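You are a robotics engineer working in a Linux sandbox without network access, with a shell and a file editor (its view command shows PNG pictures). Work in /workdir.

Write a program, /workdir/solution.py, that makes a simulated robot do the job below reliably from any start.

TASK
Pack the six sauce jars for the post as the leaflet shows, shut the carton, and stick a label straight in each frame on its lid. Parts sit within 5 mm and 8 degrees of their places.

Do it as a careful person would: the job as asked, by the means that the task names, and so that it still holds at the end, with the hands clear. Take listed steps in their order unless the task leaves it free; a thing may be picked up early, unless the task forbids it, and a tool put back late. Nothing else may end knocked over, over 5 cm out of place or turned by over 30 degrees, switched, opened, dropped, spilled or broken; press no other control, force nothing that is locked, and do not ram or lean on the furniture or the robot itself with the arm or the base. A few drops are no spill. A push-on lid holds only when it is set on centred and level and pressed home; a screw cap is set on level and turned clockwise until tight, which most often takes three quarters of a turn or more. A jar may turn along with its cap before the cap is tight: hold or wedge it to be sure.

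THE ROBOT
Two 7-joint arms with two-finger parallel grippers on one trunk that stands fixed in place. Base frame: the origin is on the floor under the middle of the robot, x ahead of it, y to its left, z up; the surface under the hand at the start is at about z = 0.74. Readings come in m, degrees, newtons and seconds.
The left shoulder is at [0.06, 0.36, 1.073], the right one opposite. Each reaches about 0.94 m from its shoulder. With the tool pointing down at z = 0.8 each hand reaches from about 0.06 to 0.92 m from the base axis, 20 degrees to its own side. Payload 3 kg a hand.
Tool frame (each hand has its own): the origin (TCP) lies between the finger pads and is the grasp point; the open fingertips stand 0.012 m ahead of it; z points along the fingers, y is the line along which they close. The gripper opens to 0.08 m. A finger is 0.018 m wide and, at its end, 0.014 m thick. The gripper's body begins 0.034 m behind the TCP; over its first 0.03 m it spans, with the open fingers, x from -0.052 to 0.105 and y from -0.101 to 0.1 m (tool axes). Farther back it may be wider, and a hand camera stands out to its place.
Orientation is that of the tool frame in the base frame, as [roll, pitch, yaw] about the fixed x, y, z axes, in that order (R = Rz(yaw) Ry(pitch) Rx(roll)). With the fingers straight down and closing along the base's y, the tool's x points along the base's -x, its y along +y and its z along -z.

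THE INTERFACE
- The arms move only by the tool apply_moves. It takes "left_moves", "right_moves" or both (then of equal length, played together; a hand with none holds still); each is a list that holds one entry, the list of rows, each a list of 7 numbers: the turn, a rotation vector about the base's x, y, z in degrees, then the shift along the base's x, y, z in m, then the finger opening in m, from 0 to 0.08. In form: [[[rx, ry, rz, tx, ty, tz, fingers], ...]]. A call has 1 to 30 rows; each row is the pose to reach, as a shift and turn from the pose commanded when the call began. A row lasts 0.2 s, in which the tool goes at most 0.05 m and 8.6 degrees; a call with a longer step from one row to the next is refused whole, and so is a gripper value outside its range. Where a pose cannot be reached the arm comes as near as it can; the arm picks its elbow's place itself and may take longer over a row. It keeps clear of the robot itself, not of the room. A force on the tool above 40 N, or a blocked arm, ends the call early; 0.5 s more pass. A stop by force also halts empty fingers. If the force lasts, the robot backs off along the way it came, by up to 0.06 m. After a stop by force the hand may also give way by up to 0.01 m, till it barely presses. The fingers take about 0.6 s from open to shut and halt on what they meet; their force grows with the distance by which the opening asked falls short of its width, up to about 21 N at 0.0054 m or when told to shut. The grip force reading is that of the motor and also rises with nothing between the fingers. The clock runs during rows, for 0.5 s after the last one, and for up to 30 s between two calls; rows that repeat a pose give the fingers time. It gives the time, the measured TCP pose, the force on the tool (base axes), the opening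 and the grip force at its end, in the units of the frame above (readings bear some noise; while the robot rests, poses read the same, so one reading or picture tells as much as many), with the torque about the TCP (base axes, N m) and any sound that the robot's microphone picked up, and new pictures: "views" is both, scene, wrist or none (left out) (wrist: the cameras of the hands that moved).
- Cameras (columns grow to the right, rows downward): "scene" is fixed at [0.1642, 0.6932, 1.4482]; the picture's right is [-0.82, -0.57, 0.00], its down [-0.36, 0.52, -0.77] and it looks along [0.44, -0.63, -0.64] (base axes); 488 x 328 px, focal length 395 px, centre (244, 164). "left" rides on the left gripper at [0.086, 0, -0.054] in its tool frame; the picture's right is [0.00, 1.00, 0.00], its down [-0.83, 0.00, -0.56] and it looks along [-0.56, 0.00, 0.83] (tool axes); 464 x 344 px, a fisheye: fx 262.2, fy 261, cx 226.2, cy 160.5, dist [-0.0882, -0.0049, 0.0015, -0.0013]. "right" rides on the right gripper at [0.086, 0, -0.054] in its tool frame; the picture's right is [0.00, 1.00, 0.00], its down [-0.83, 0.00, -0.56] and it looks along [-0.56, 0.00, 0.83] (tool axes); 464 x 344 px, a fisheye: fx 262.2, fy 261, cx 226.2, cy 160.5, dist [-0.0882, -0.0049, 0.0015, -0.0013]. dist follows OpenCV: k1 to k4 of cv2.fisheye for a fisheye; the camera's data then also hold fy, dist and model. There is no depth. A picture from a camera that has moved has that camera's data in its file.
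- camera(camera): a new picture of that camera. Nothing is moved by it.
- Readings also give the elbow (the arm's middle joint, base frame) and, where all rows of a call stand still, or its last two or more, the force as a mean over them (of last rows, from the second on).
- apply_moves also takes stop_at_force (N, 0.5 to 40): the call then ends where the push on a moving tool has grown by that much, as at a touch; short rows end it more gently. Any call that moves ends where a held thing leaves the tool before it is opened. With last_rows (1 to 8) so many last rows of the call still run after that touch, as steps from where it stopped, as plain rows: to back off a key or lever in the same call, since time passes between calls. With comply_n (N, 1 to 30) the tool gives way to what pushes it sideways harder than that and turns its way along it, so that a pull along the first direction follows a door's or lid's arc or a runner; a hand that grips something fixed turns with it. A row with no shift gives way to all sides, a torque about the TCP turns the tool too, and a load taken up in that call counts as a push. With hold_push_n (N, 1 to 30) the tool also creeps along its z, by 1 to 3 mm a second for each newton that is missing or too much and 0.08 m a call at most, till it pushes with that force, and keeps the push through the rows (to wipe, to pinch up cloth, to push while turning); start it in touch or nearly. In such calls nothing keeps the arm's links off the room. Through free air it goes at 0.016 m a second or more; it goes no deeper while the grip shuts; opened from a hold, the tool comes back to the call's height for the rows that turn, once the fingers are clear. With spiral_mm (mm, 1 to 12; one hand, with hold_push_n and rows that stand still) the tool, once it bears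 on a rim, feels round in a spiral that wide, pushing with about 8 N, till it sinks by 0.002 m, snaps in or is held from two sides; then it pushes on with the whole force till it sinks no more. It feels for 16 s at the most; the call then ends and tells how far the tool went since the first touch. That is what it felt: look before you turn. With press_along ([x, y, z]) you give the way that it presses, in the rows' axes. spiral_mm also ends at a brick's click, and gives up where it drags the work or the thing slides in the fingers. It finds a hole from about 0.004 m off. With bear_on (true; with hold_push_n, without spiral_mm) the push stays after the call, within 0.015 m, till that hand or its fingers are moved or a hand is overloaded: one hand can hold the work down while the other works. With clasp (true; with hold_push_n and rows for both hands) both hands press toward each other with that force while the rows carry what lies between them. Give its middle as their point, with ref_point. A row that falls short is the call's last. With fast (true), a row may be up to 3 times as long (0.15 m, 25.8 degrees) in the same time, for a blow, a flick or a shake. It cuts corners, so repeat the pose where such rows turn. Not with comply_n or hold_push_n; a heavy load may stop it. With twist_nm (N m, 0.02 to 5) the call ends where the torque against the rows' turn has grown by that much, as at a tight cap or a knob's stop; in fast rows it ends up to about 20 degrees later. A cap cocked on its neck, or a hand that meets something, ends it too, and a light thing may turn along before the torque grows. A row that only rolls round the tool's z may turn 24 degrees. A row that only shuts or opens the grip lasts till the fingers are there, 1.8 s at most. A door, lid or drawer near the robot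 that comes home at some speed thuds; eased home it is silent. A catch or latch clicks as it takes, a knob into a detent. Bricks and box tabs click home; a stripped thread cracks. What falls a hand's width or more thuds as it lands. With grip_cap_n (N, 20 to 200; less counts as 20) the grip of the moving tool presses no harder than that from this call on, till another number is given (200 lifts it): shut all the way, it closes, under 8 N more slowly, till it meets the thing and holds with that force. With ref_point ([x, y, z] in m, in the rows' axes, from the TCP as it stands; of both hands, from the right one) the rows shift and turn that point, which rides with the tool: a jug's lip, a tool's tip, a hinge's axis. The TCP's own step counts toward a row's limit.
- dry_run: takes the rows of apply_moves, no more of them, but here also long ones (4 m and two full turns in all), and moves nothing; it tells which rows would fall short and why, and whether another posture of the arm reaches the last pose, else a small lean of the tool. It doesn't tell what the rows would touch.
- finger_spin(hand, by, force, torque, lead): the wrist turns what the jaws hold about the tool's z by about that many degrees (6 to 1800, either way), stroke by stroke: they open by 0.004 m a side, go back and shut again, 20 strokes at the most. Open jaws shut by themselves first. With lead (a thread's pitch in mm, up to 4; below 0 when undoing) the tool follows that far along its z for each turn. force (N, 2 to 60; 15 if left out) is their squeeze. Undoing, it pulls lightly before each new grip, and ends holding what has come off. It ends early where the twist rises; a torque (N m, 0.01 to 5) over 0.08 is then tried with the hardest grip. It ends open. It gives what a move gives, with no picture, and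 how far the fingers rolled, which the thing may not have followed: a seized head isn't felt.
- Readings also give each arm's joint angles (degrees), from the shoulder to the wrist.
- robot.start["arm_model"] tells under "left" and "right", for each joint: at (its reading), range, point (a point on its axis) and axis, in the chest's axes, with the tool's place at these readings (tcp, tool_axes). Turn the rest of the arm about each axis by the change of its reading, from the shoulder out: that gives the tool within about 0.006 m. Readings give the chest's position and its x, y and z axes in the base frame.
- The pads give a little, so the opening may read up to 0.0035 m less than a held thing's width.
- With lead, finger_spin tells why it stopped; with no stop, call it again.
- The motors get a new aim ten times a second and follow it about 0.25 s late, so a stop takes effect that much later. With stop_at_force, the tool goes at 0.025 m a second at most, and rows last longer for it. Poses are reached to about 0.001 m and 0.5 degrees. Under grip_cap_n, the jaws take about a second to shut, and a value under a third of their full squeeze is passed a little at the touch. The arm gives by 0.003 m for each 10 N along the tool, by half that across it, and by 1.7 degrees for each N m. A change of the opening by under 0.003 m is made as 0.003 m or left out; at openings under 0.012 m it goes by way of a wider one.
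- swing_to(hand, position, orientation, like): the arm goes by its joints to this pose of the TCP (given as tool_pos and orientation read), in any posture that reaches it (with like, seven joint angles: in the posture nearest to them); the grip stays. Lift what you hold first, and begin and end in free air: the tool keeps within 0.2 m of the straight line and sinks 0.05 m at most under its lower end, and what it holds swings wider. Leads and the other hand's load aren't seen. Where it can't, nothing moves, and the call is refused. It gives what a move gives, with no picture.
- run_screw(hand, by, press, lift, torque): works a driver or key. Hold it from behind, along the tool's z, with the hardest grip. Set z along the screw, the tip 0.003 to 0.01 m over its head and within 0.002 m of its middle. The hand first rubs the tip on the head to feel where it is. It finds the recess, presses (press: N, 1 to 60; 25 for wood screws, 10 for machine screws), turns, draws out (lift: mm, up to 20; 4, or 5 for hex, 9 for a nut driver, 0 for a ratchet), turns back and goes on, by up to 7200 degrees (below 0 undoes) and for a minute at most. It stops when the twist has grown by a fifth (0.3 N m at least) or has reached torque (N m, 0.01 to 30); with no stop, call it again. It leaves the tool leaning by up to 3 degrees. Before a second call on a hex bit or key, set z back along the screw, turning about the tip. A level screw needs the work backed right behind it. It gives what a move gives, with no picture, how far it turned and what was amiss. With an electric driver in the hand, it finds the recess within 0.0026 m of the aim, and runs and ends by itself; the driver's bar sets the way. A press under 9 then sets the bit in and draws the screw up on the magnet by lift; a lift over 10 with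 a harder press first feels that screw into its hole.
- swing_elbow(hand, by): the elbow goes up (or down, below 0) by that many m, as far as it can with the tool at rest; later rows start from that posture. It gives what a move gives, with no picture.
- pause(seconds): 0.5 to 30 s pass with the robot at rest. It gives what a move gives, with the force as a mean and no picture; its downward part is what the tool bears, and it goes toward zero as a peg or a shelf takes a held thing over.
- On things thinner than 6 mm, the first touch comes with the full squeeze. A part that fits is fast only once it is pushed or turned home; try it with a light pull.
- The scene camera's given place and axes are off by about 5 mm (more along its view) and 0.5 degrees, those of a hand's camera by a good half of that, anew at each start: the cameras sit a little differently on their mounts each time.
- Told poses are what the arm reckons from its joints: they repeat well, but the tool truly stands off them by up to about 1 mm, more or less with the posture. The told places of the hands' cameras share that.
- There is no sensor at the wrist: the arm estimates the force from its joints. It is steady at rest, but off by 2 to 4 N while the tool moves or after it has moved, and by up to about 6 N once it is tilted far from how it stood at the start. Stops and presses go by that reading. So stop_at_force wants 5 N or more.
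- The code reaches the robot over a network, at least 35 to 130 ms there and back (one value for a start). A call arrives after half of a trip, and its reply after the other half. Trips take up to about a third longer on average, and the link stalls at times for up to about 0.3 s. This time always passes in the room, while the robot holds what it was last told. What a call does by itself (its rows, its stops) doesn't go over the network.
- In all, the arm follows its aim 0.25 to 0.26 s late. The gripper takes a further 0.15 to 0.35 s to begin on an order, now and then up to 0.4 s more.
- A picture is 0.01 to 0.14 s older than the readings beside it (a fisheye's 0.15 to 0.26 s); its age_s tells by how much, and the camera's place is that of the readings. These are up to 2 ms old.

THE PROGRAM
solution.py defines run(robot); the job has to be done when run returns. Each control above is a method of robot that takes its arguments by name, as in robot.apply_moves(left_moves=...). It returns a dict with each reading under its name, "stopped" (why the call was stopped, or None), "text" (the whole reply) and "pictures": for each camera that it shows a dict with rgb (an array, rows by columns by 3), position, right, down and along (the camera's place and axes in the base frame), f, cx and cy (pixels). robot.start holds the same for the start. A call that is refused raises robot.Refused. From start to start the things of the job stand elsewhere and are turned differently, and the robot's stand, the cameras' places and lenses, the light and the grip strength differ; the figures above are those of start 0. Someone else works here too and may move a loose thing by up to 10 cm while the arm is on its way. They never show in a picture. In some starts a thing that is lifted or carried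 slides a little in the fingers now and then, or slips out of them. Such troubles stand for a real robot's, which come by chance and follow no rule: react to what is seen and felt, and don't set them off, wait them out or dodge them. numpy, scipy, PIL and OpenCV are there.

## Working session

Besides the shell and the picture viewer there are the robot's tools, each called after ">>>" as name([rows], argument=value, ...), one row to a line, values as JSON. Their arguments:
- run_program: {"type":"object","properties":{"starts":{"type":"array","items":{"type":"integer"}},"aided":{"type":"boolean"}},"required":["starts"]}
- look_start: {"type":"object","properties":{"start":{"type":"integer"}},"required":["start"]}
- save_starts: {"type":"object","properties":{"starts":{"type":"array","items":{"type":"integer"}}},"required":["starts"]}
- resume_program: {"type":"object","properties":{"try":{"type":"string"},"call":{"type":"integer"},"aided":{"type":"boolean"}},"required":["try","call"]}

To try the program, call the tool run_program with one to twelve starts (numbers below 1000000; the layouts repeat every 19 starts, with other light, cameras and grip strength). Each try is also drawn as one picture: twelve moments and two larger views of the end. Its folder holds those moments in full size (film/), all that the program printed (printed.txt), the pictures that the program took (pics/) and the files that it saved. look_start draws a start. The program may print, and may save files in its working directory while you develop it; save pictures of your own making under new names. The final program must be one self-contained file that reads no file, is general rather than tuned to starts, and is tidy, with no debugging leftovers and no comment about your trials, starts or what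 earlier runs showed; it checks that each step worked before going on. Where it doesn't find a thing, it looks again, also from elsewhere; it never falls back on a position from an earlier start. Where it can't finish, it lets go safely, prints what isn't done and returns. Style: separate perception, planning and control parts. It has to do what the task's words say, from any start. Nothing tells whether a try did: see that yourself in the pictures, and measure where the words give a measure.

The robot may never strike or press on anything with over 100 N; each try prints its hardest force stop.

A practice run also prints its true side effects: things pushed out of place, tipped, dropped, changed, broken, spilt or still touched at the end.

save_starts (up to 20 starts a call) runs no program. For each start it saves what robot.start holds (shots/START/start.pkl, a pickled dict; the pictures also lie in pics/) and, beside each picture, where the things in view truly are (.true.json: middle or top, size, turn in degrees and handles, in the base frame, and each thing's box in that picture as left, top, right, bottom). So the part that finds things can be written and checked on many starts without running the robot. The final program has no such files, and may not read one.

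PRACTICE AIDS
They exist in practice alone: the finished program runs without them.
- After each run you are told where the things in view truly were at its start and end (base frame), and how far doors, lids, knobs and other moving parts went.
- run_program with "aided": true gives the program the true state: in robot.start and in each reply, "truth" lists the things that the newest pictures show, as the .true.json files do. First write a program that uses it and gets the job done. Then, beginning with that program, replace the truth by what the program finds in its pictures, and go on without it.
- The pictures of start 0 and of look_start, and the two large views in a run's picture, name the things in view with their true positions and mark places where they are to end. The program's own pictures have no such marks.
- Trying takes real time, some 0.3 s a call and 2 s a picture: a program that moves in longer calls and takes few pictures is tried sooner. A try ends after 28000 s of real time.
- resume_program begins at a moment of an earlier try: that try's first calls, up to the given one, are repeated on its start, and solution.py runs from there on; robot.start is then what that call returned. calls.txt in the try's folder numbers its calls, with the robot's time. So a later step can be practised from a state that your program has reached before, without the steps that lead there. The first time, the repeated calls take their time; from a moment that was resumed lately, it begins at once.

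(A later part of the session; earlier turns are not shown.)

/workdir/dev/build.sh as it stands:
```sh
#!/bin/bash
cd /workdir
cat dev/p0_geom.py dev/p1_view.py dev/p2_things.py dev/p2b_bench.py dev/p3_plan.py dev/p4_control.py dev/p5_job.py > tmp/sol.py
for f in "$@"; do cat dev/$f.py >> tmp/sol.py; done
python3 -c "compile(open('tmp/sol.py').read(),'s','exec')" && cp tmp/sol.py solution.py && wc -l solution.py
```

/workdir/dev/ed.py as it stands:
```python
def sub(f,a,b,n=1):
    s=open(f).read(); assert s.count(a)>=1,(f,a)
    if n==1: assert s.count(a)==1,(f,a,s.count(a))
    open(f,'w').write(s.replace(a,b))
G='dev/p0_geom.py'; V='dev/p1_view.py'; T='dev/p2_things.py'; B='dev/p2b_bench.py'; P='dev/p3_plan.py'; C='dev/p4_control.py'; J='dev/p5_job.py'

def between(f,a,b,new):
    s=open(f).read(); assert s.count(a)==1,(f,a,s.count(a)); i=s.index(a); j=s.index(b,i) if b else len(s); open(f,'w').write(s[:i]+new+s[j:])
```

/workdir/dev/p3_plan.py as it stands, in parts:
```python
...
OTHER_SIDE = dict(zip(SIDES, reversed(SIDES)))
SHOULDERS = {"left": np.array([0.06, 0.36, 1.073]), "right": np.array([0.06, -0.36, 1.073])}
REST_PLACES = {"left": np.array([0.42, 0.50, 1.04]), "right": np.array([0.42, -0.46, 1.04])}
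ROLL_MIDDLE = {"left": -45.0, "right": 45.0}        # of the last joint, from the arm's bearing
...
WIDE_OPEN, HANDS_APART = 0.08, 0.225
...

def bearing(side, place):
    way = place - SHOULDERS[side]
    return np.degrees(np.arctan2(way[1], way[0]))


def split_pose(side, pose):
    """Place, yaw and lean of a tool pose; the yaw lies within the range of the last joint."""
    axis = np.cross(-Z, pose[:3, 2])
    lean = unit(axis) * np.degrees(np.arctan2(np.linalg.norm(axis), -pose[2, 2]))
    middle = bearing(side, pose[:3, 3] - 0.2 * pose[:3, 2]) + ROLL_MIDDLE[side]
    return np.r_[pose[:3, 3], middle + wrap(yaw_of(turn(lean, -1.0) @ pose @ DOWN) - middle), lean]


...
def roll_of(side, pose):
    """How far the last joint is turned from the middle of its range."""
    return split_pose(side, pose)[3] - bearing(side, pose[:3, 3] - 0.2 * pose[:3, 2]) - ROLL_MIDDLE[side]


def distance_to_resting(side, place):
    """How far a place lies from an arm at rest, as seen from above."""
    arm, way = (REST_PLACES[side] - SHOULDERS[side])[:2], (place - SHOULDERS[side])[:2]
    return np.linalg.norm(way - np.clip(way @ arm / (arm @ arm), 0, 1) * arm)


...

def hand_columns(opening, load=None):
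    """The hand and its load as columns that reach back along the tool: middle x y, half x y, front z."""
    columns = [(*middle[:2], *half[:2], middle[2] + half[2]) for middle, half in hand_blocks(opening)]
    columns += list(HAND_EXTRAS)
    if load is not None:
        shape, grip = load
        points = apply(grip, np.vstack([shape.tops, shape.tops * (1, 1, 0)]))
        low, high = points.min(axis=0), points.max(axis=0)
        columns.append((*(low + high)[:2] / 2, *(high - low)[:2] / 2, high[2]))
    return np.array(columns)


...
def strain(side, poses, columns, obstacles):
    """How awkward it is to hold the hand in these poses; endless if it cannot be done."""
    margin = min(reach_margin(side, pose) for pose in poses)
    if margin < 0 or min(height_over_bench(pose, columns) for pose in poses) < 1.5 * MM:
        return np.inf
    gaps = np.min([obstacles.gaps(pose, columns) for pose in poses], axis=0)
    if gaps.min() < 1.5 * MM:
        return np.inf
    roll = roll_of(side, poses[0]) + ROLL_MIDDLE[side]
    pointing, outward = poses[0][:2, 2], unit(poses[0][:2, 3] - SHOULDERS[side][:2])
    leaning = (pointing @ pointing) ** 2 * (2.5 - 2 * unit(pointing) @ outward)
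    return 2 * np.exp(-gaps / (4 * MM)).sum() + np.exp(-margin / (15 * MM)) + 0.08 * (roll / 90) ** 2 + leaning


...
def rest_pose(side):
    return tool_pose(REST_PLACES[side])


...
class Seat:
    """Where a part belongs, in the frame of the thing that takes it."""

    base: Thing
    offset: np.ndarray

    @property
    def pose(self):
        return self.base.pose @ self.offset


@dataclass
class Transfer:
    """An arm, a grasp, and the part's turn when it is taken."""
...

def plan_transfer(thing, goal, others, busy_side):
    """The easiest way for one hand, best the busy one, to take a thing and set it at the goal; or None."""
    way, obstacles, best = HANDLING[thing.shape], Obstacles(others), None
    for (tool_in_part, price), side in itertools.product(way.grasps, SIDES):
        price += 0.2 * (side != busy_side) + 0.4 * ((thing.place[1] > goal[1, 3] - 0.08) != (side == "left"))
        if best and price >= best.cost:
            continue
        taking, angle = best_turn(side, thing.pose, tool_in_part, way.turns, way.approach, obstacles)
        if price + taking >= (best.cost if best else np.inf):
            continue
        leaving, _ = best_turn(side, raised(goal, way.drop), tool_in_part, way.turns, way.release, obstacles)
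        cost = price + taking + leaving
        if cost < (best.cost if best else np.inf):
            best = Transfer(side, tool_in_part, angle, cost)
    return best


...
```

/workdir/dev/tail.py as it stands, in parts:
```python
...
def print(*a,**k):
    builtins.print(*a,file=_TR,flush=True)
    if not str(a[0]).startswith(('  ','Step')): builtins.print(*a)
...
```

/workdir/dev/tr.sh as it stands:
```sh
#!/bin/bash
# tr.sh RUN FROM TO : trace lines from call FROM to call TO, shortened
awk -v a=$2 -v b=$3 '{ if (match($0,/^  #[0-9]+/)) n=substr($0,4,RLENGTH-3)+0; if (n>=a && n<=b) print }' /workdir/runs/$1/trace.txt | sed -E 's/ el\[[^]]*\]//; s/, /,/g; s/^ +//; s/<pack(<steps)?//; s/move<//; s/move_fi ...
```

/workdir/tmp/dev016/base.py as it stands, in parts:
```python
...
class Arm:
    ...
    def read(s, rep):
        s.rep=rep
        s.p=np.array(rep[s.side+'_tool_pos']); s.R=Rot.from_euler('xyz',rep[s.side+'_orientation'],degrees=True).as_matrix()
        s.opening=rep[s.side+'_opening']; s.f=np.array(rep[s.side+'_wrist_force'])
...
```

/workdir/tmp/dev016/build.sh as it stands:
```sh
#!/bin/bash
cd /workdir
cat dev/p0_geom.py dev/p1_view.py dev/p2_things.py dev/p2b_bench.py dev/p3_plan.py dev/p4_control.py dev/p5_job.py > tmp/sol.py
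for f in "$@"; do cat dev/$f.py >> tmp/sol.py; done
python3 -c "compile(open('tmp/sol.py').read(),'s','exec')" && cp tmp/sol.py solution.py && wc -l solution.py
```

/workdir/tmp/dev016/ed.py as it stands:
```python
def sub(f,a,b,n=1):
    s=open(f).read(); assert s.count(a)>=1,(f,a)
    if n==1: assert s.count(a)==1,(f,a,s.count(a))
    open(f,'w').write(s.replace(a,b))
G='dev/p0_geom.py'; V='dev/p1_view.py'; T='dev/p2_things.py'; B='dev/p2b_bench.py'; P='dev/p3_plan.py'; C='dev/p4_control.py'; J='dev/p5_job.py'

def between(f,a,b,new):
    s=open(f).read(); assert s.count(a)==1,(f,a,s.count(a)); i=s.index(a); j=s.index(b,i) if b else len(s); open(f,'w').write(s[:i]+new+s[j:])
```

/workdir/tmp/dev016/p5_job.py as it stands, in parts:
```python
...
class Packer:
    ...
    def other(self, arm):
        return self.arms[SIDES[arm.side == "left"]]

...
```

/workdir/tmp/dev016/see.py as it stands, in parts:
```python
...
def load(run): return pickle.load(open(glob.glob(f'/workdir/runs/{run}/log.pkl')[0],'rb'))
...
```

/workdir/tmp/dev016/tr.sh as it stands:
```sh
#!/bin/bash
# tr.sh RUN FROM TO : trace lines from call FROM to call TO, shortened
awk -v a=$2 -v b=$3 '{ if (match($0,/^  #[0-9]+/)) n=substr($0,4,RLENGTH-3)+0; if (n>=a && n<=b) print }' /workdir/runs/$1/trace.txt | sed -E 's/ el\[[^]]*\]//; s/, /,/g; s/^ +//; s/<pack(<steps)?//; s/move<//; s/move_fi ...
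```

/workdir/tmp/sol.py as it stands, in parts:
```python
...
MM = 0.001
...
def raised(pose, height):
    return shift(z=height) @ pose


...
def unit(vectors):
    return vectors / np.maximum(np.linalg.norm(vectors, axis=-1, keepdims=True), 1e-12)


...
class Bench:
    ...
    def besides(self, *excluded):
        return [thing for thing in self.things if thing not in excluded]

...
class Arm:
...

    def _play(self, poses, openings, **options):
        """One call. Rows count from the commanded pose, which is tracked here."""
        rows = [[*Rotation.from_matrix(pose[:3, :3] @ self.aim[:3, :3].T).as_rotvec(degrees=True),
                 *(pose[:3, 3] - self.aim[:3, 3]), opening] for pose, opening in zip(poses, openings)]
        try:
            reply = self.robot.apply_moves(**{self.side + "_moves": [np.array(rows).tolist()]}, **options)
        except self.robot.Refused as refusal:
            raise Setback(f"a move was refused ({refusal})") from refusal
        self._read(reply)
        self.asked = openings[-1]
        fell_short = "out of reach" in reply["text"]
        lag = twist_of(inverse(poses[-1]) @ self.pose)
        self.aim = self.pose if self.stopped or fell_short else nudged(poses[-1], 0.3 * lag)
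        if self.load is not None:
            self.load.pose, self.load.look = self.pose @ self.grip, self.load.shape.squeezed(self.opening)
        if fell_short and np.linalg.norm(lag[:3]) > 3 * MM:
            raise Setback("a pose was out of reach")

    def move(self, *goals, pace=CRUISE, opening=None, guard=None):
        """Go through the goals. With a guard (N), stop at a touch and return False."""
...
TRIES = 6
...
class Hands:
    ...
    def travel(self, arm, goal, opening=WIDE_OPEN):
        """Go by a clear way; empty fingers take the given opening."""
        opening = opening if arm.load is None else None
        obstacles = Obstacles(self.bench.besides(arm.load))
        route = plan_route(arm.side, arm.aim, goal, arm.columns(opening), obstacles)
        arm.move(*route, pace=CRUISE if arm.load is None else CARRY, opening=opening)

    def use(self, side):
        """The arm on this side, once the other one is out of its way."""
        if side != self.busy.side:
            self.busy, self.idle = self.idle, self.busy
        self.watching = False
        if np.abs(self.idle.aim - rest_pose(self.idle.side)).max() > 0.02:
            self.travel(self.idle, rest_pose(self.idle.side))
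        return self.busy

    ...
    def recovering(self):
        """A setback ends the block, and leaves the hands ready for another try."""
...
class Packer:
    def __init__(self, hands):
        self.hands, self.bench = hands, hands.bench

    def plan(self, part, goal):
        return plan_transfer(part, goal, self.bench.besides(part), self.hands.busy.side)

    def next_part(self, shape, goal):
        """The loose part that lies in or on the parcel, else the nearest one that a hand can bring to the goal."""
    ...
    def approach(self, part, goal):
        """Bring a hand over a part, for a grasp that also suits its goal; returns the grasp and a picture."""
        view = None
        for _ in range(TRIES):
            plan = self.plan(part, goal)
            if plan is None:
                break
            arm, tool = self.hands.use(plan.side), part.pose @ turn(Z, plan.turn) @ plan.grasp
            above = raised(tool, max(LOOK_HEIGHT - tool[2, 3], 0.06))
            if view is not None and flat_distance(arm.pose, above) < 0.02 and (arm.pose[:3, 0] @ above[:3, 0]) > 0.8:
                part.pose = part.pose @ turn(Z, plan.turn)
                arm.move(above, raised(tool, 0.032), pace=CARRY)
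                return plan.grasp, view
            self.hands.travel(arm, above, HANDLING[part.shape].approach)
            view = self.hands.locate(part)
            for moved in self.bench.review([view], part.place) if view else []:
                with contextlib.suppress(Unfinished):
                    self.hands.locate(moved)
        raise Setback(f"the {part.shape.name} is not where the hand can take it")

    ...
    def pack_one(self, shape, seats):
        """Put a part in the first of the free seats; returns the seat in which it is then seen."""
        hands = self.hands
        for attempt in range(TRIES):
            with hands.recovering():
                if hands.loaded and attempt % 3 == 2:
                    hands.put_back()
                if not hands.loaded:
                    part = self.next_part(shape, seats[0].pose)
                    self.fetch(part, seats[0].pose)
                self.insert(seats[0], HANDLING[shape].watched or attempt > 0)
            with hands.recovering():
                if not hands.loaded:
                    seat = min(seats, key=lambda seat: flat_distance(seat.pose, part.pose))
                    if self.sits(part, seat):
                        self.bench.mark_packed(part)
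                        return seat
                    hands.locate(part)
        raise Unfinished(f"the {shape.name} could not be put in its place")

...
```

```bash
cd /workdir && ls runs | tr '\n' ' '; python3 - <<'EOF'
import pickle,glob,numpy as np
for s in range(19):
    f=glob.glob(f'/workdir/shots/{s}/start.pkl')
    if f:
        d=pickle.load(open(f[0],'rb')); print(s,np.round(d['pictures']['scene']['position'],2),np.round(d['left_tool_pos'],2),np.round(d['right_tool_pos'],2))
EOF
cat > solution.py <<'EOF'
import numpy as np
def run(robot):
    for side,y in (('left',0.50),('right',-0.46)):
        p=np.array(robot.start[side+'_tool_pos'])
        for z in (1.35,1.45,1.52):
            r=robot.dry_run(**{side+'_moves':[[[0,0,0,*(np.array([0.42,y,1.04])-p),0.08],[0,0,0,*(np.array([0.42,y,z])-p),0.08]]]})
            print(side,z,r['text'][:300])
EOF
```

```text
002_start4 003_start0 004_start0 005_start0 006_start0 007_start0 008_start0 009_start1 009_start8 010_start0 010_start10 010_start11 010_start12 010_start13 010_start2 010_start3 010_start4 010_start5 010_start6 010_start7 010_start9 011_start14 011_start15 011_start16 011_start17 011_start18 012_start0 013_start0 013_start1 013_start13 013_start5 014_start0 014_start1 014_start13 014_start5 015_start0 015_start1 015_start13 015_start5 016_start1 016_start13 016_start2 016_start7 017_start1 018_start13 018_start16 018_start2 018_start8 019_start1 019_start13 019_start2 019_start8 020_start13 021_start22 021_start23 021_start25 021_start35 022_start13 023_start13 024_start13 024_start2 024_start23 024_start8 025_start13 026_start13 027_start2 027_start23 027_start28 027_start29 027_start30 027_start8 028_start30 029_start30 030_start30 031_start13 032_start47 032_start48 032_start49 032_start50 032_start52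 032_start53 033_start48 034_start48 035_start47 035_start53 0 [0.16 0.69 1.45] [0.58 0.11 1.08] [ 0.51 -0.34  0.99]
1 [0.39 0.23 1.82] [0.63 0.22 1.06] [ 0.56 -0.29  1.06]
2 [0.42 0.29 1.82] [0.62 0.24 1.  ] [ 0.54 -0.22  1.06]
3 [0.23 0.24 1.78] [0.49 0.23 1.08] [ 0.63 -0.23  0.99]
4 [0.18 0.19 1.76] [0.61 0.14 0.98] [ 0.47 -0.23  1.03]
5 [ 0.19 -0.02  1.84] [0.61 0.24 0.99] [ 0.61 -0.24  1.06]
6 [ 0.18 -0.25  1.78] [0.62 0.03 1.03] [ 0.52 -0.46  1.04]
7 [0.11 0.04 1.82] [0.47 0.31 1.08] [ 0.58 -0.15  1.02]
8 [0.3  0.18 1.82] [0.55 0.23 1.06] [ 0.53 -0.2   1.05]
9 [0.18 0.3  1.77] [0.43 0.3  0.99] [ 0.54 -0.19  1.02]
10 [0.33 0.14 1.81] [0.51 0.22 1.  ] [ 0.49 -0.28  1.06]
11 [ 0.2  -1.02  1.64] [0.65 0.12 0.98] [ 0.47 -0.28  1.08]
12 [0.03 0.95 1.53] [0.65 0.14 1.07] [ 0.51 -0.3   0.99]
13 [0.15 0.09 1.77] [0.54 0.18 1.06] [ 0.49 -0.23  1.06]
14 [0.08 0.71 1.44] [0.41 0.06 1.09] [ 0.6  -0.34  1.03]
15 [0.21 0.21 1.8 ] [0.5  0.21 1.01] [ 0.64 -0.24  1.06]
16 [0.25 0.35 1.8 ] [0.52 0.2  1.01] [ 0.51 -0.19  1.09]
17 [0.3  0.04 1.87] [0.4  0.07 1.08] [ 0.44 -0.31  1.01]
18 [0.42 0.02 1.84] [0.62 0.26 1.05] [ 0.54 -0.27  1.  ]
```

>>> run_program(starts=[5], aided=true)

```text
start 5: the program ran to its end; ended at 1 s after 6 calls; force stops 0; side effects: none; picture: runs/036_start5/film.png
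truly, at the start (base frame, m): jar carton middle [0.56, 0.106, 0.763], turned -89.0 degrees; foam pad middle [0.403, 0.077, 0.745], turned -95.0 degrees; long divider middle [0.385, 0.38, 0.764], turned -90.0 degrees; short divider middle [0.343, 0.38, 0.764], turned -90.0 degrees; short divider middle [0.301, 0.38, 0.764], turned -90.0 degrees; net sleeve middle [0.29, -0.066, 0.764], turned 90.0 degrees; sauce jar middle [0.538, -0.063, 0.775], turned -95.0 degrees; net sleeve middle [0.315, -0.142, 0.764], turned 88.0 degrees; sauce jar middle [0.496, -0.188, 0.775], turned -88.0 degrees; net sleeve middle [0.259, -0.228, 0.764], turned -28.0 degrees; sauce jar middle [0.486, -0.266, 0.775], turned -64.0 degrees; net sleeve middle [0.407, -0.224, 0.764], turned -82.0 degrees; sauce jar middle [0.618, -0.051, 0.775], turned -83.0 degrees; net sleeve middle [0.405, -0.124, 0.764], turned 136.0 degrees; sauce jar middle [0.59, -0.17, 0.775], turned 97.0 degrees; net sleeve middle [0.672, -0.235, 0.764], turned 52.0 degrees
truly, at the end (base frame, m): jar carton middle [0.56, 0.106, 0.763], turned -89.0 degrees; foam pad middle [0.403, 0.077, 0.745], turned -95.0 degrees; long divider middle [0.385, 0.38, 0.764], turned -90.0 degrees; short divider middle [0.343, 0.38, 0.764], turned -90.0 degrees; short divider middle [0.301, 0.38, 0.764], turned -90.0 degrees; net sleeve middle [0.29, -0.066, 0.764], turned 90.0 degrees; sauce jar middle [0.538, -0.063, 0.775], turned -95.0 degrees; net sleeve middle [0.315, -0.142, 0.764], turned 88.0 degrees; sauce jar middle [0.496, -0.188, 0.775], turned -88.0 degrees; net sleeve middle [0.259, -0.228, 0.764], turned -28.0 degrees; sauce jar middle [0.486, -0.266, 0.775], turned -64.0 degrees; net sleeve middle [0.407,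 -0.224, 0.764], turned -82.0 degrees; sauce jar middle [0.618, -0.051, 0.775], turned -83.0 degrees; net sleeve middle [0.405, -0.124, 0.764], turned 136.0 degrees; sauce jar middle [0.59, -0.17, 0.775], turned 97.0 degrees; net sleeve middle [0.672, -0.235, 0.764], turned 52.0 degrees
left 1.35 every row is in reach
left 1.45 every row is in reach
left 1.52 every row is in reach
right 1.35 every row is in reach
right 1.45 every row is in reach
right 1.52 every row is in reach
```

```bash
cd /workdir && cat > tmp/e.py <<'EOF'
exec(open('dev/ed.py').read())
between(P,"def distance_to_resting(side, place):","def hand_columns",'''def flange_of(pose):
    return pose[:3, 3] - 0.207 * pose[:3, 2]


def reach_margin(side, pose):
    """How far a pose lies within the arm's reach, in m; a degree of roll counts as 2 mm."""
    axis, outward = pose[:3, 2], flange_of(pose) - SHOULDERS[side]
    wrist = outward - 0.088 * unit(outward - (outward @ axis) * axis)
    across = np.linalg.norm((flange_of(pose) - SHOULDERS[OTHER_SIDE[side]])[:2])
    return min(0.712 - np.linalg.norm(wrist), np.linalg.norm(wrist[:2]) - 0.195, across - 0.22,
               (148 - abs(roll_of(side, pose))) * 2 * MM)


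def crowds_other_arm(side, pose):
    """Whether a pose lies so near the other arm's place of rest that this arm has to be lifted."""
    shoulder, hand = SHOULDERS[OTHER_SIDE[side]][:2], REST_PLACES[OTHER_SIDE[side]][:2]
    arm, way = hand - shoulder, flange_of(pose)[:2] - shoulder
    return np.linalg.norm(way - np.clip(way @ arm / (arm @ arm), 0, 1) * arm) < HANDS_APART


''')
sub(P,"    middle = bearing(side, pose[:3, 3] - 0.2 * pose[:3, 2]) + ROLL_MIDDLE[side]","    middle = bearing(side, flange_of(pose)) + ROLL_MIDDLE[side]")
sub(P,"    return split_pose(side, pose)[3] - bearing(side, pose[:3, 3] - 0.2 * pose[:3, 2]) - ROLL_MIDDLE[side]","    return split_pose(side, pose)[3] - bearing(side, flange_of(pose)) - ROLL_MIDDLE[side]")
s=open(P).read()
fl='''def flange_of(pose):
    return pose[:3, 3] - 0.207 * pose[:3, 2]


'''
s=s.replace(fl,'').replace("def bearing(side, place):",fl+"def bearing(side, place):"); open(P,'w').write(s)
sub(P,'''    return 2 * np.exp(-gaps / (4 * MM)).sum() + np.exp(-margin / (15 * MM)) + 0.08 * (roll / 90) ** 2 + leaning
''','''    tight = 2 * np.exp(-gaps / (4 * MM)).sum() + np.exp(-margin / (15 * MM)) + crowds_other_arm(side, poses[0])
    return tight + 0.08 * (roll / 90) ** 2 + leaning
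''')
sub(P,'''def plan_transfer(thing, goal, others, busy_side):
    """The easiest way for one hand, best the busy one, to take a thing and set it at the goal; or None."""
''','''def plan_transfer(thing, goal, others, busy_side, failed=()):
    """The easiest way for one hand to take a thing and set it at the goal; or None.

    The busy hand is favoured. The arms and grasps of transfers that have failed are shunned.
    """
''')
sub(P,'''        if best and price >= best.cost:''','''        price += sum(0.5 * (old.side == side) + 0.5 * (old.grasp is tool_in_part) for old in failed)
        if best and price >= best.cost:''')
sub(J,'''        opening = opening if arm.load is None else None
        obstacles''','''        other = self.arms[OTHER_SIDE[arm.side]]
        if other.rests and crowds_other_arm(arm.side, goal):
            other.move(raised(rest_pose(other.side), 0.36))
        if arm.rests:
            arm.move(rest_pose(arm.side))
        opening = opening if arm.load is None else None
        obstacles''')
sub(J,'''        if np.abs(self.idle.aim - rest_pose(self.idle.side)).max() > 0.02:
''','''        if not self.idle.rests:
''')
sub(C,'''    def _play(self''','''    @property
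    def rests(self):
        """Whether the hand is at its place of rest, or lifted above it."""
        offset = self.aim - rest_pose(self.side)
        return np.abs(offset[:2]).max() < 0.02 and offset[2, 3] > -0.02

    def _play(self''')
sub(J,'''        self.hands, self.bench = hands, hands.bench

    def plan(self, part, goal):
        return plan_transfer(part, goal, self.bench.besides(part), self.hands.busy.side)
''','''        self.hands, self.bench = hands, hands.bench
        self.chosen, self.failed = None, []     # the latest transfer, and those that went wrong for this seat

    def plan(self, part, goal):
        return plan_transfer(part, goal, self.bench.besides(part), self.hands.busy.side, self.failed)
''')
sub(J,'''            plan = self.plan(part, goal)
            if plan is None:
                break
''','''            self.chosen = plan = self.plan(part, goal)
            if plan is None:
                break
''')
sub(J,'''        hands = self.hands
        for attempt in range(TRIES):
            with hands.recovering():
                if hands.loaded and attempt % 3 == 2:''','''        hands, self.failed = self.hands, []
        for attempt in range(TRIES):
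            if attempt > 1 and self.chosen:
                self.failed.append(self.chosen)
            with hands.recovering():
                if hands.loaded and attempt % 3 == 2:''')
EOF
python3 tmp/e.py && dev/build.sh && (python3 dev/t9.py 5 7 > tmp/t9a.txt & python3 dev/t9.py 14 16 > tmp/t9b.txt; wait; cat tmp/t9a.txt tmp/t9b.txt)
```

```text
1937 solution.py
 5 |foa l3/7(0,15) |lon l7/21(50,33) |sho l8/11(40,30) r8/11(-28,30) |net r18/4 r30/4 r31/4 r9/4 r12/4 r82/4t16 |sau r16/3 r25/3 r24/3 r16/3 r31/3 r99/3 |lid l54/22 (60, 0) (60, 0) 38s
 7 |foa l11/6(0,14) |lon l9/14(68,30) |sho l8/11(-40,30) r11/11(-28,33) |net r13/4 r31/4 r12/4 r31/4 r13/4 r30/4t8 |sau r18/2t8 r27/3 r10/3 r25/3 r31/3 r99/3 |lid l44/22 (60, 0) (60, 0) 38s
14 |foa l23/6(0,14) |lon l9/14(68,30) |sho l8/16(28,30) l8/11(28,30) |net r13/4 r31/4 r18/4 r21/3t8 r35/4 r76/4t16 |sau r27/3 r22/3 r23/3 r27/3 r30/3 r21/3 |lid l66/22 (60, 0) (60, 0) 32s
16 |foa l17/6(0,14) |lon l6/21(-28,33) |sho l8/12(-40,30) l8/16(-28,30) |net l18/4 r13/4 r31/4 r24/4 r31/4 r95/4 |sau r16/2t8 r27/3 r29/3 r21/3 r99/3 r10/2t16H174 |lid l67/22 (60, 0) (60, -8) 34s
```

```bash
cd /workdir && dev/build.sh tail
```

```text
2034 solution.py
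```

>>> run_program(starts=[43,45,52,55,56,38], aided=true)

```text
start 43: the program ran to its end; ended at 1135 s after 507 calls; force stops 0; side effects: none; picture: runs/037_start43/film.png
truly, at the start (base frame, m): jar carton middle [0.56, 0.106, 0.763], turned -89.0 degrees; foam pad middle [0.403, 0.077, 0.745], turned -95.0 degrees; long divider middle [0.385, 0.38, 0.764], turned -90.0 degrees; short divider middle [0.343, 0.38, 0.764], turned -90.0 degrees; short divider middle [0.301, 0.38, 0.764], turned -90.0 degrees; net sleeve middle [0.29, -0.066, 0.764], turned 90.0 degrees; sauce jar middle [0.538, -0.063, 0.775], turned -95.0 degrees; net sleeve middle [0.315, -0.142, 0.764], turned 88.0 degrees; sauce jar middle [0.496, -0.188, 0.775], turned -88.0 degrees; net sleeve middle [0.259, -0.228, 0.764], turned -28.0 degrees; sauce jar middle [0.486, -0.266, 0.775], turned -64.0 degrees; net sleeve middle [0.407, -0.224, 0.764], turned -82.0 degrees; sauce jar middle [0.618, -0.051, 0.775], turned -83.0 degrees; net sleeve middle [0.405, -0.124, 0.764], turned 136.0 degrees; sauce jar middle [0.59, -0.17, 0.775], turned 97.0 degrees; net sleeve middle [0.672, -0.235, 0.764], turned 52.0 degrees
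truly, at the end (base frame, m): jar carton middle [0.56, 0.104, 0.763], turned -87.0 degrees; carton lid middle [0.56, 0.104, 0.815], turned -87.0 degrees; address label middle [0.558, 0.16, 0.831], turned -87.0 degrees; fragile label middle [0.564, 0.049, 0.831], turned -87.0 degrees; blue label roll middle [0.393, 0.593, 0.76], turned -10.0 degrees; red label roll middle [0.483, 0.593, 0.76], turned -90.0 degrees; divider stand middle [0.343, 0.38, 0.749], turned -90.0 degrees; spool middle [0.393, 0.683, 0.78], turned -90.0 degrees; yellow label roll middle [0.573, 0.593, 0.76], turned -50.0 degrees; spool middle [0.483, 0.683, 0.78], turned -90.0 degrees; spool block middle [0.483, 0.683, 0.747], turned -90.0 degrees; label feeder middle [0.72, 0.448, 0.782], turned -117.0 degrees
Setback: the foam pad slipped out of the fingers.
Setback: a pose was out of reach.
Setback: a pose was out of reach.
Setback: a pose was out of reach.
Setback: a pose was out of reach.
Setback: the fingers did not get hold of the net sleeve.
Setback: the net sleeve slipped out of the fingers.
The parcel is packed, shut and labelled.
cpu 186.164025111

start 45: the program ran to its end; ended at 981 s after 422 calls; force stops 0; side effects: none; picture: runs/037_start45/film.png
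truly, at the start (base frame, m): jar carton middle [0.564, 0.152, 0.763], turned -84.0 degrees; foam pad middle [0.314, 0.192, 0.745], turned -92.0 degrees; long divider middle [0.411, 0.351, 0.764], turned -97.0 degrees; short divider middle [0.369, 0.357, 0.764], turned -97.0 degrees; short divider middle [0.328, 0.362, 0.764], turned -97.0 degrees; net sleeve middle [0.314, 0.042, 0.764], turned -61.0 degrees; sauce jar middle [0.506, -0.004, 0.775], turned -159.0 degrees; net sleeve middle [0.323, -0.081, 0.764], turned 141.0 degrees; sauce jar middle [0.522, -0.127, 0.775], turned 150.0 degrees; net sleeve middle [0.31, -0.231, 0.764], turned 132.0 degrees; sauce jar middle [0.475, -0.206, 0.775], turned -93.0 degrees; net sleeve middle [0.422, 0.022, 0.764], turned 127.0 degrees; sauce jar middle [0.586, -0.012, 0.775], turned -83.0 degrees; net sleeve middle [0.412, -0.094, 0.764], turned -30.0 degrees; sauce jar middle [0.604, -0.114, 0.775], turned -103.0 degrees; net sleeve middle [0.399, -0.188, 0.764], turned 167.0 degrees
truly, at the end (base frame, m): jar carton middle [0.567, 0.149, 0.763], turned -83.0 degrees; carton lid middle [0.568, 0.148, 0.815], turned -83.0 degrees; address label middle [0.562, 0.204, 0.831], turned -83.0 degrees; fragile label middle [0.576, 0.093, 0.831], turned -83.0 degrees; blue label roll middle [0.393, 0.643, 0.76], turned -10.0 degrees; red label roll middle [0.483, 0.643, 0.76], turned -90.0 degrees; divider stand middle [0.369, 0.357, 0.749], turned -97.0 degrees; yellow label roll middle [0.573, 0.643, 0.76], turned -50.0 degrees; spool middle [0.393, 0.733, 0.78], turned -90.0 degrees; spool block middle [0.483, 0.733, 0.747], turned -90.0 degrees; clip disc middle [0.316, 0.765, 0.748], turned 90.0 degrees; label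 feeder middle [0.785, 0.469, 0.782], turned -90.0 degrees
The parcel is packed, shut and labelled.
cpu 171.490873799

start 52: the program ran to its end; ended at 966 s after 442 calls; force stops 0; side effects: none; picture: runs/037_start52/film.png
truly, at the start (base frame, m): jar carton middle [0.545, 0.011, 0.763], turned -95.0 degrees; foam pad middle [0.35, 0.026, 0.745], turned -90.0 degrees; long divider middle [0.402, 0.253, 0.764], turned -84.0 degrees; short divider middle [0.36, 0.249, 0.764], turned -84.0 degrees; short divider middle [0.318, 0.244, 0.764], turned -84.0 degrees; net sleeve middle [0.306, -0.127, 0.764], turned 90.0 degrees; sauce jar middle [0.485, -0.149, 0.775], turned -144.0 degrees; net sleeve middle [0.289, -0.223, 0.764], turned -4.0 degrees; sauce jar middle [0.603, -0.35, 0.775], turned 1.0 degrees; net sleeve middle [0.308, -0.322, 0.764], turned 116.0 degrees; sauce jar middle [0.527, -0.351, 0.775], turned -88.0 degrees; net sleeve middle [0.398, -0.165, 0.764], turned 150.0 degrees; sauce jar middle [0.586, -0.161, 0.775], turned 107.0 degrees; net sleeve middle [0.395, -0.245, 0.764], turned 97.0 degrees; sauce jar middle [0.615, -0.26, 0.775], turned -147.0 degrees; net sleeve middle [0.414, -0.338, 0.764], turned 178.0 degrees
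truly, at the end (base frame, m): jar carton middle [0.548, 0.009, 0.763], turned -94.0 degrees; carton lid middle [0.55, 0.01, 0.815], turned -94.0 degrees; address label middle [0.553, 0.064, 0.831], turned -94.0 degrees; fragile label middle [0.547, -0.043, 0.831], turned -94.0 degrees; red label roll middle [0.483, 0.493, 0.76], turned -90.0 degrees; spool block middle [0.483, 0.583, 0.747], turned -90.0 degrees; yellow label roll middle [0.573, 0.493, 0.76], turned -50.0 degrees; divider stand middle [0.361, 0.249, 0.749], turned -85.0 degrees
Setback: the foam pad slipped out of the fingers.
The parcel is packed, shut and labelled.
cpu 146.687462075

start 55: the program ran to its end; ended at 1026 s after 447 calls; force stops 0; side effects: none; picture: runs/037_start55/film.png
truly, at the start (base frame, m): jar carton middle [0.612, 0.005, 0.763], turned -82.0 degrees; foam pad middle [0.408, 0.027, 0.745], turned 69.0 degrees; long divider middle [0.467, 0.29, 0.764], turned -100.0 degrees; short divider middle [0.425, 0.297, 0.764], turned -100.0 degrees; short divider middle [0.384, 0.304, 0.764], turned -100.0 degrees; net sleeve middle [0.347, -0.162, 0.764], turned -107.0 degrees; sauce jar middle [0.556, -0.162, 0.775], turned -135.0 degrees; net sleeve middle [0.368, -0.246, 0.764], turned 107.0 degrees; sauce jar middle [0.538, -0.251, 0.775], turned -116.0 degrees; net sleeve middle [0.368, -0.33, 0.764], turned 124.0 degrees; sauce jar middle [0.567, -0.326, 0.775], turned 145.0 degrees; net sleeve middle [0.459, -0.132, 0.764], turned 160.0 degrees; sauce jar middle [0.773, -0.327, 0.775], turned -116.0 degrees; net sleeve middle [0.456, -0.231, 0.764], turned 151.0 degrees; sauce jar middle [0.638, -0.202, 0.775], turned -52.0 degrees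; net sleeve middle [0.451, -0.326, 0.764], turned -179.0 degrees
truly, at the end (base frame, m): jar carton middle [0.615, 0.002, 0.763], turned -81.0 degrees; carton lid middle [0.617, 0.001, 0.815], turned -81.0 degrees; address label middle [0.609, 0.056, 0.831], turned -82.0 degrees; fragile label middle [0.626, -0.052, 0.831], turned -82.0 degrees; blue label roll middle [0.443, 0.493, 0.76], turned -10.0 degrees; red label roll middle [0.533, 0.493, 0.76], turned -90.0 degrees; spool block middle [0.533, 0.583, 0.747], turned -90.0 degrees; yellow label roll middle [0.623, 0.493, 0.76], turned -50.0 degrees; spool middle [0.623, 0.583, 0.78], turned -90.0 degrees; divider stand middle [0.424, 0.297, 0.749], turned -100.0 degrees; label feeder middle [0.744, 0.347, 0.782], turned -88.0 degrees
Setback: the net sleeve slipped out of the fingers.
The parcel is packed, shut and labelled.
cpu 164.084111284

start 56: the program ran to its end; ended at 1032 s after 467 calls; force stops 0; side effects: none; picture: runs/037_start56/film.png
truly, at the start (base frame, m): jar carton middle [0.709, 0.059, 0.763], turned -86.0 degrees; foam pad middle [0.545, 0.051, 0.745], turned -89.0 degrees; long divider middle [0.544, 0.254, 0.764], turned -67.0 degrees; short divider middle [0.505, 0.237, 0.764], turned -67.0 degrees; short divider middle [0.466, 0.221, 0.764], turned -67.0 degrees; net sleeve middle [0.422, -0.051, 0.764], turned 152.0 degrees; sauce jar middle [0.635, -0.115, 0.775], turned -157.0 degrees; net sleeve middle [0.461, -0.17, 0.764], turned 99.0 degrees; sauce jar middle [0.707, -0.266, 0.775], turned 91.0 degrees; net sleeve middle [0.438, -0.268, 0.764], turned -80.0 degrees; sauce jar middle [0.803, -0.254, 0.775], turned 174.0 degrees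; net sleeve middle [0.545, -0.11, 0.764], turned 159.0 degrees; sauce jar middle [0.725, -0.104, 0.775], turned 7.0 degrees; net sleeve middle [0.586, -0.194, 0.764], turned 167.0 degrees; sauce jar middle [0.71, -0.193, 0.775], turned -41.0 degrees; net sleeve middle [0.541, -0.288, 0.764], turned -63.0 degrees
truly, at the end (base frame, m): jar carton middle [0.712, 0.056, 0.763], turned -85.0 degrees; carton lid middle [0.712, 0.056, 0.815], turned -85.0 degrees; address label middle [0.709, 0.111, 0.831], turned -85.0 degrees; fragile label middle [0.719, 0.002, 0.832], turned -85.0 degrees; blue label roll middle [0.543, 0.543, 0.76], turned -10.0 degrees; spool middle [0.543, 0.633, 0.78], turned -90.0 degrees; clip disc middle [0.466, 0.665, 0.748], turned 90.0 degrees; red label roll middle [0.633, 0.543, 0.76], turned -90.0 degrees; spool middle [0.633, 0.633, 0.78], turned -90.0 degrees; spool block middle [0.633, 0.633, 0.747], turned -90.0 degrees; divider stand middle [0.506, 0.237, 0.749], turned -67.0 degrees; yellow label roll middle [0.723, 0.543, 0.76], turned -50.0 degrees; spool middle [0.723, 0.633, 0.78], turned -90.0 degrees
Setback: the sauce jar is not where the hand can take it.
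Setback: the sauce jar is not where the hand can take it.
The parcel is packed, shut and labelled.
cpu 172.38604593

start 38: the program ran to its end; ended at 911 s after 421 calls; force stops 0; side effects: none; picture: runs/037_start38/film.png
truly, at the start (base frame, m): jar carton middle [0.654, -0.001, 0.763], turned -90.0 degrees; foam pad middle [0.455, 0.018, 0.745], turned -100.0 degrees; long divider middle [0.535, 0.299, 0.764], turned -101.0 degrees; short divider middle [0.493, 0.307, 0.764], turned -101.0 degrees; short divider middle [0.452, 0.315, 0.764], turned -101.0 degrees; net sleeve middle [0.396, -0.159, 0.764], turned 85.0 degrees; sauce jar middle [0.586, -0.164, 0.775], turned -130.0 degrees; net sleeve middle [0.418, -0.246, 0.764], turned 107.0 degrees; sauce jar middle [0.59, -0.252, 0.775], turned -111.0 degrees; net sleeve middle [0.418, -0.33, 0.764], turned 124.0 degrees; sauce jar middle [0.586, -0.343, 0.775], turned -97.0 degrees; net sleeve middle [0.497, -0.129, 0.764], turned 118.0 degrees; sauce jar middle [0.698, -0.167, 0.775], turned -67.0 degrees; net sleeve middle [0.501, -0.212, 0.764], turned 170.0 degrees; sauce jar middle [0.708, -0.243, 0.775], turned -36.0 degrees; net sleeve middle [0.516, -0.337, 0.764], turned -172.0 degrees
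truly, at the end (base frame, m): jar carton middle [0.655, -0.004, 0.763], turned -89.0 degrees; carton lid middle [0.654, -0.004, 0.815], turned -89.0 degrees; address label middle [0.654, 0.052, 0.831], turned -90.0 degrees; fragile label middle [0.656, -0.058, 0.831], turned -90.0 degrees; blue label roll middle [0.493, 0.493, 0.76], turned -10.0 degrees; spool middle [0.493, 0.583, 0.78], turned -90.0 degrees; red label roll middle [0.583, 0.493, 0.76], turned -90.0 degrees; spool middle [0.583, 0.583, 0.78], turned -90.0 degrees; spool block middle [0.583, 0.583, 0.747], turned -90.0 degrees; divider stand middle [0.494, 0.307, 0.749], turned -102.0 degrees; yellow label roll middle [0.673, 0.493, 0.76], turned -50.0 degrees; spool middle [0.673, 0.583, 0.78], turned -90.0 degrees
The parcel is packed, shut and labelled.
cpu 136.917052083
```

```bash
cd /workdir; grep -E "out of reach" runs/037_start43/trace.txt | sed -E 's/ F\[.*el/ el/; s/hand out of reach, approached as far as the arm can//' | cut -c1-260; echo; grep -hE "out of reach" runs/037_start{45,52,55,56,38}/trace.txt | sed -E 's/ F\[.*el/ el/; s/hand out of reach, approached as far as the arm can//' | cut -c1-260; n=$(grep -B3 -m1 "pose was out" runs/037_start43/trace.txt | grep -o "^  #[0-9]*" | tail -1 | tr -d '# '); dev/tr.sh 037_start43 $((n-4)) $((n+26)) 150 | grep -v PIC
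```

```text
  #92 t181.6 l move<pick<fetch n10 [342.2 419.3 809.9 | -179.9 0.2 90.3] e[0.2, 0.4, 32.9] el[0.13, 0.41, 1.39] ['left : row 2 (row 2: joint 4 at its end (1 is at the shoulder); short by 0.007 m and 0.0 degrees)']
Setback: a pose was out of reach.
  #101 t194.0 l move<pick<fetch n10 [341.6 420.0 811.1 | -179.9 -0.1 90.3] e[-0.2, 1.3, 34.1] el[0.13, 0.41, 1.39] ['left : row 2 (row 2: joint 4 at its end (1 is at the shoulder); short by 0.007 m and 0.0 degrees)']
Setback: a pose was out of reach.
  #110 t210.6 l move<pick<fetch n10 [342.1 418.6 809.9 | 179.8 -0.4 -89.8] e[0.2, -0.4, 32.9] el[0.13, 0.41, 1.39] ['left : row 2 (row 2: joint 4 at its end (1 is at the shoulder); short by 0.007 m and 0.0 degrees)']
Setback: a pose was out of reach.
  #117 t221.6 l move<approach<pick n7 [341.9 407.2 812.8 | -179.9 0.0 -89.9] e[-0.1, -0.4, 3.8] el[0.12, 0.41, 1.39] ["left : row 5 (row 5: the arm would meet the robot's body; short by 0.003 m and 0.0 degrees)"]
Setback: a pose was out of reach.

#88 t177.8 l travel<approach n15 [342.1 418.9 864.9 | 180 -0.3 89.9] e[0.1,0,-0.1] F[-1.1,-0.1,-0.6] op0.0182 gf0.0 
confirm short -> True sup 0.97/76 [342.1 378.6 747.0 | 0 0 -89.8] moved [0.3 0 0 | 0 0.0 0] TRUE-est [0.9,1.4,0] yaw -0.2
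#90 t180.3 l approach<pick n7 [342.3 419.2 810.0 | 180 0.2 90.3] e[0.4,0.6,1.0] F[-0.1,-1.1,0.2] op0.0182 gf0.1 
confirm short -> True sup 0.97/71 [342.2 379.0 747.0 | 0 0.0 -89.7] moved [-0.4 0.1 0 | 0 0.0 0.1] TRUE-est [0.8,1.0,0] yaw -0.3
confirm short -> True sup 0.97/148 [342.2 378.9 747.0 | 0 0.0 -89.7] moved [0.1 0 0 | 0 0.0 0] TRUE-est [0.8,1.1,0] yaw -0.3
#92 t181.6 l pick<fetch n10 [342.2 419.3 809.9 | 180 0.2 90.3] e[0.2,0.4,32.9] F[-0.1,-1.1,0.1] op0.0182 gf0.1 ['left hand out of reach,approached as 
Setback: a pose was out of reach.
#93 t183.0 l set_fingers<back_off<recovering n2 [342.2 419.3 809.9 | 180 0.2 90.3] e[0,0.0,0] F[-0.1,-1.1,0.1] op0.0322 gf0.1 
#94 t186.4 l back_off<recovering n14 [341.7 419.1 865.7 | 180 0.2 90.3] e[-0.5,-0.2,0.7] F[-0.5,-1.1,-0.6] op0.0322 gf0.1 
#95 t188.0 r back_off<recovering n5 [420.3 -459.6 1050.1 | 180 0.1 -179.8] e[0.2,0,-0.1] F[0.8,1.1,0] op0.08 gf0.1 
confirm short -> True sup 0.97/75 [342.0 378.2 747.0 | 0 0.0 -89.7] moved [0.7 -0.2 0 | 0 0.0 0] TRUE-est [1.0,1.8,0] yaw -0.3
#97 t190.5 l travel<approach n5 [341.7 417.9 864.7 | 180 -0.2 90.3] e[-0.1,-0.3,-0.3] F[-1.3,-1.0,0] op0.0182 gf0.0 
confirm short -> True sup 0.99/74 [341.9 379.7 747.0 | 0 0.0 -89.8] moved [-1.5 0 0 | 0 0 -0.1] TRUE-est [1.1,0.3,0] yaw -0.2
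#99 t192.8 l approach<pick n7 [341.7 419.9 811.2 | 180 -0.2 90.4] e[-0.1,0.2,2.2] F[-1.4,-1.1,0.1] op0.0182 gf0.1 
confirm short -> True sup 0.99/70 [342.0 378.4 747.0 | 0 0.0 -89.7] moved [1.2 0.1 0 | 0 0.0 0.1] TRUE-est [1.0,1.6,0] yaw -0.3
confirm short -> True sup 0.97/145 [342.0 378.7 747.0 | 0 0.0 -89.7] moved [-0.3 0 0 | 0 0.0 0] TRUE-est [1.0,1.3,0] yaw -0.3
#101 t194.0 l pick<fetch n10 [341.6 420.0 811.1 | 180 -0.1 90.3] e[-0.2,1.3,34.1] F[-1.4,-0.9,0] op0.0182 gf0.2 ['left hand out of reach,approached as
Setback: a pose was out of reach.
#102 t195.4 l set_fingers<back_off<recovering n2 [341.6 420.0 811.1 | 180 -0.1 90.3] e[0,0.0,0] F[-1.4,-1.0,0.1] op0.0322 gf0.1 
#103 t198.6 l back_off<recovering n13 [341.5 419.5 864.6 | 180 -0.1 90.3] e[-0.1,-0.5,-0.4] F[-1.0,0.2,-0.2] op0.0322 gf0.1 
#104 t200.0 r back_off<recovering n4 [420.4 -459.2 1060.3 | 180 0.1 -179.8] e[0.1,0.4,0.2] F[1.4,0.7,0.8] op0.08 gf0.0 
confirm short -> True sup 1.00/74 [342.2 378.8 747.0 | 0 0.0 -89.6] moved [-0.1 0.3 0 | 0 0 0.1] TRUE-est [0.8,1.2,0] yaw -0.4
#106 t207.0 l travel<approach n27 [341.9 418.7 864.6 | 179.6 0.1 -89.8] e[-0.1,-0.1,-0.4] F[-0.4,0.1,0.1] op0.0182 gf0.1 
confirm short -> True sup 1.00/53 [342.1 378.4 747.0 | 0 0.0 -89.7] moved [0.4 -0.2 0 | 0 0.0 0] TRUE-est [0.9,1.6,0] yaw -0.3
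#108 t209.5 l approach<pick n7 [342.1 418.6 809.9 | 180 -0.4 -89.8] e[0.2,0.2,0.9] F[-0.7,0.1,-0.4] op0.0182 gf0.1 
confirm short -> True sup 1.00/48 [342.3 380.1 747.0 | 0 0 90.3] moved [1.7 -0.2 0 | 0 0.0 0] TRUE-est [0.7,-0.1,0] yaw -0.3
confirm short -> True sup 0.98/101 [342.2 379.0 747.0 | 0 0 90.4] moved [-1.0 0.1 0 | 0 0 0] TRUE-est [0.8,1.0,0] yaw -0.4
#110 t210.6 l pick<fetch n10 [342.1 418.6 809.9 | 180 -0.4 -89.8] e[0.2,-0.4,32.9] F[-0.8,0.1,-0.4] op0.0182 gf0.2 ['left hand out of reach,approached
Setback: a pose was out of reach.
#111 t212.0 l set_fingers<back_off<recovering n2 [342.2 418.2 810.0 | 180 0.1 -89.8] e[0.1,-0.4,0.1] F[-1.7,0,-0.4] op0.0322 gf0.1 
#112 t215.4 l back_off<recovering n14 [341.8 418.1 865.5 | 180 0.3 -89.8] e[-0.4,-0.1,0.5] F[-0.8,0.6,-1.2] op0.0322 gf0.1 
#113 t217.0 r back_off<recovering n5 [420.5 -459.3 1070.2 | 180 0.1 -179.8] e[0.1,-0.1,-0.1] F[-0.6,0.9,0.3] op0.08 gf0.1 
confirm short -> True sup 1.00/54 [342.1 379.0 747.0 | 0 0 90.2] moved [-0.1 0.1 0 | 0 0 -0.2] TRUE-est [0.9,1.0,0] yaw -0.2
#115 t219.5 l travel<approach n5 [341.7 407.0 865.4 | 180 0.3 -89.8] e[-0.3,0,0.4] F[-1.0,-0.6,-0.4] op0.0182 gf0.1 
confirm short -> True sup 0.98/59 [342.1 379.6 747.0 | 0 0 90.2] moved [0.6 -0.1 0 | 0 0 0.0] TRUE-est [0.9,0.4,0] yaw -0.2
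#117 t221.6 l approach<pick n7 [341.9 407.2 812.8 | 180 0 -89.9] e[-0.1,-0.4,3.8] F[-0.4,-1.3,-0.4] op0.0182 gf0.0 ["left hand out of reach,approached
Setback: a pose was out of reach.
#118 t223.0 l set_fingers<back_off<recovering n2 [341.7 407.3 812.7 | 180 0 -89.9] e[-0.2,0.1,-0.1] F[-0.5,-0.8,-0.5] op0.0322 gf0.0 
```

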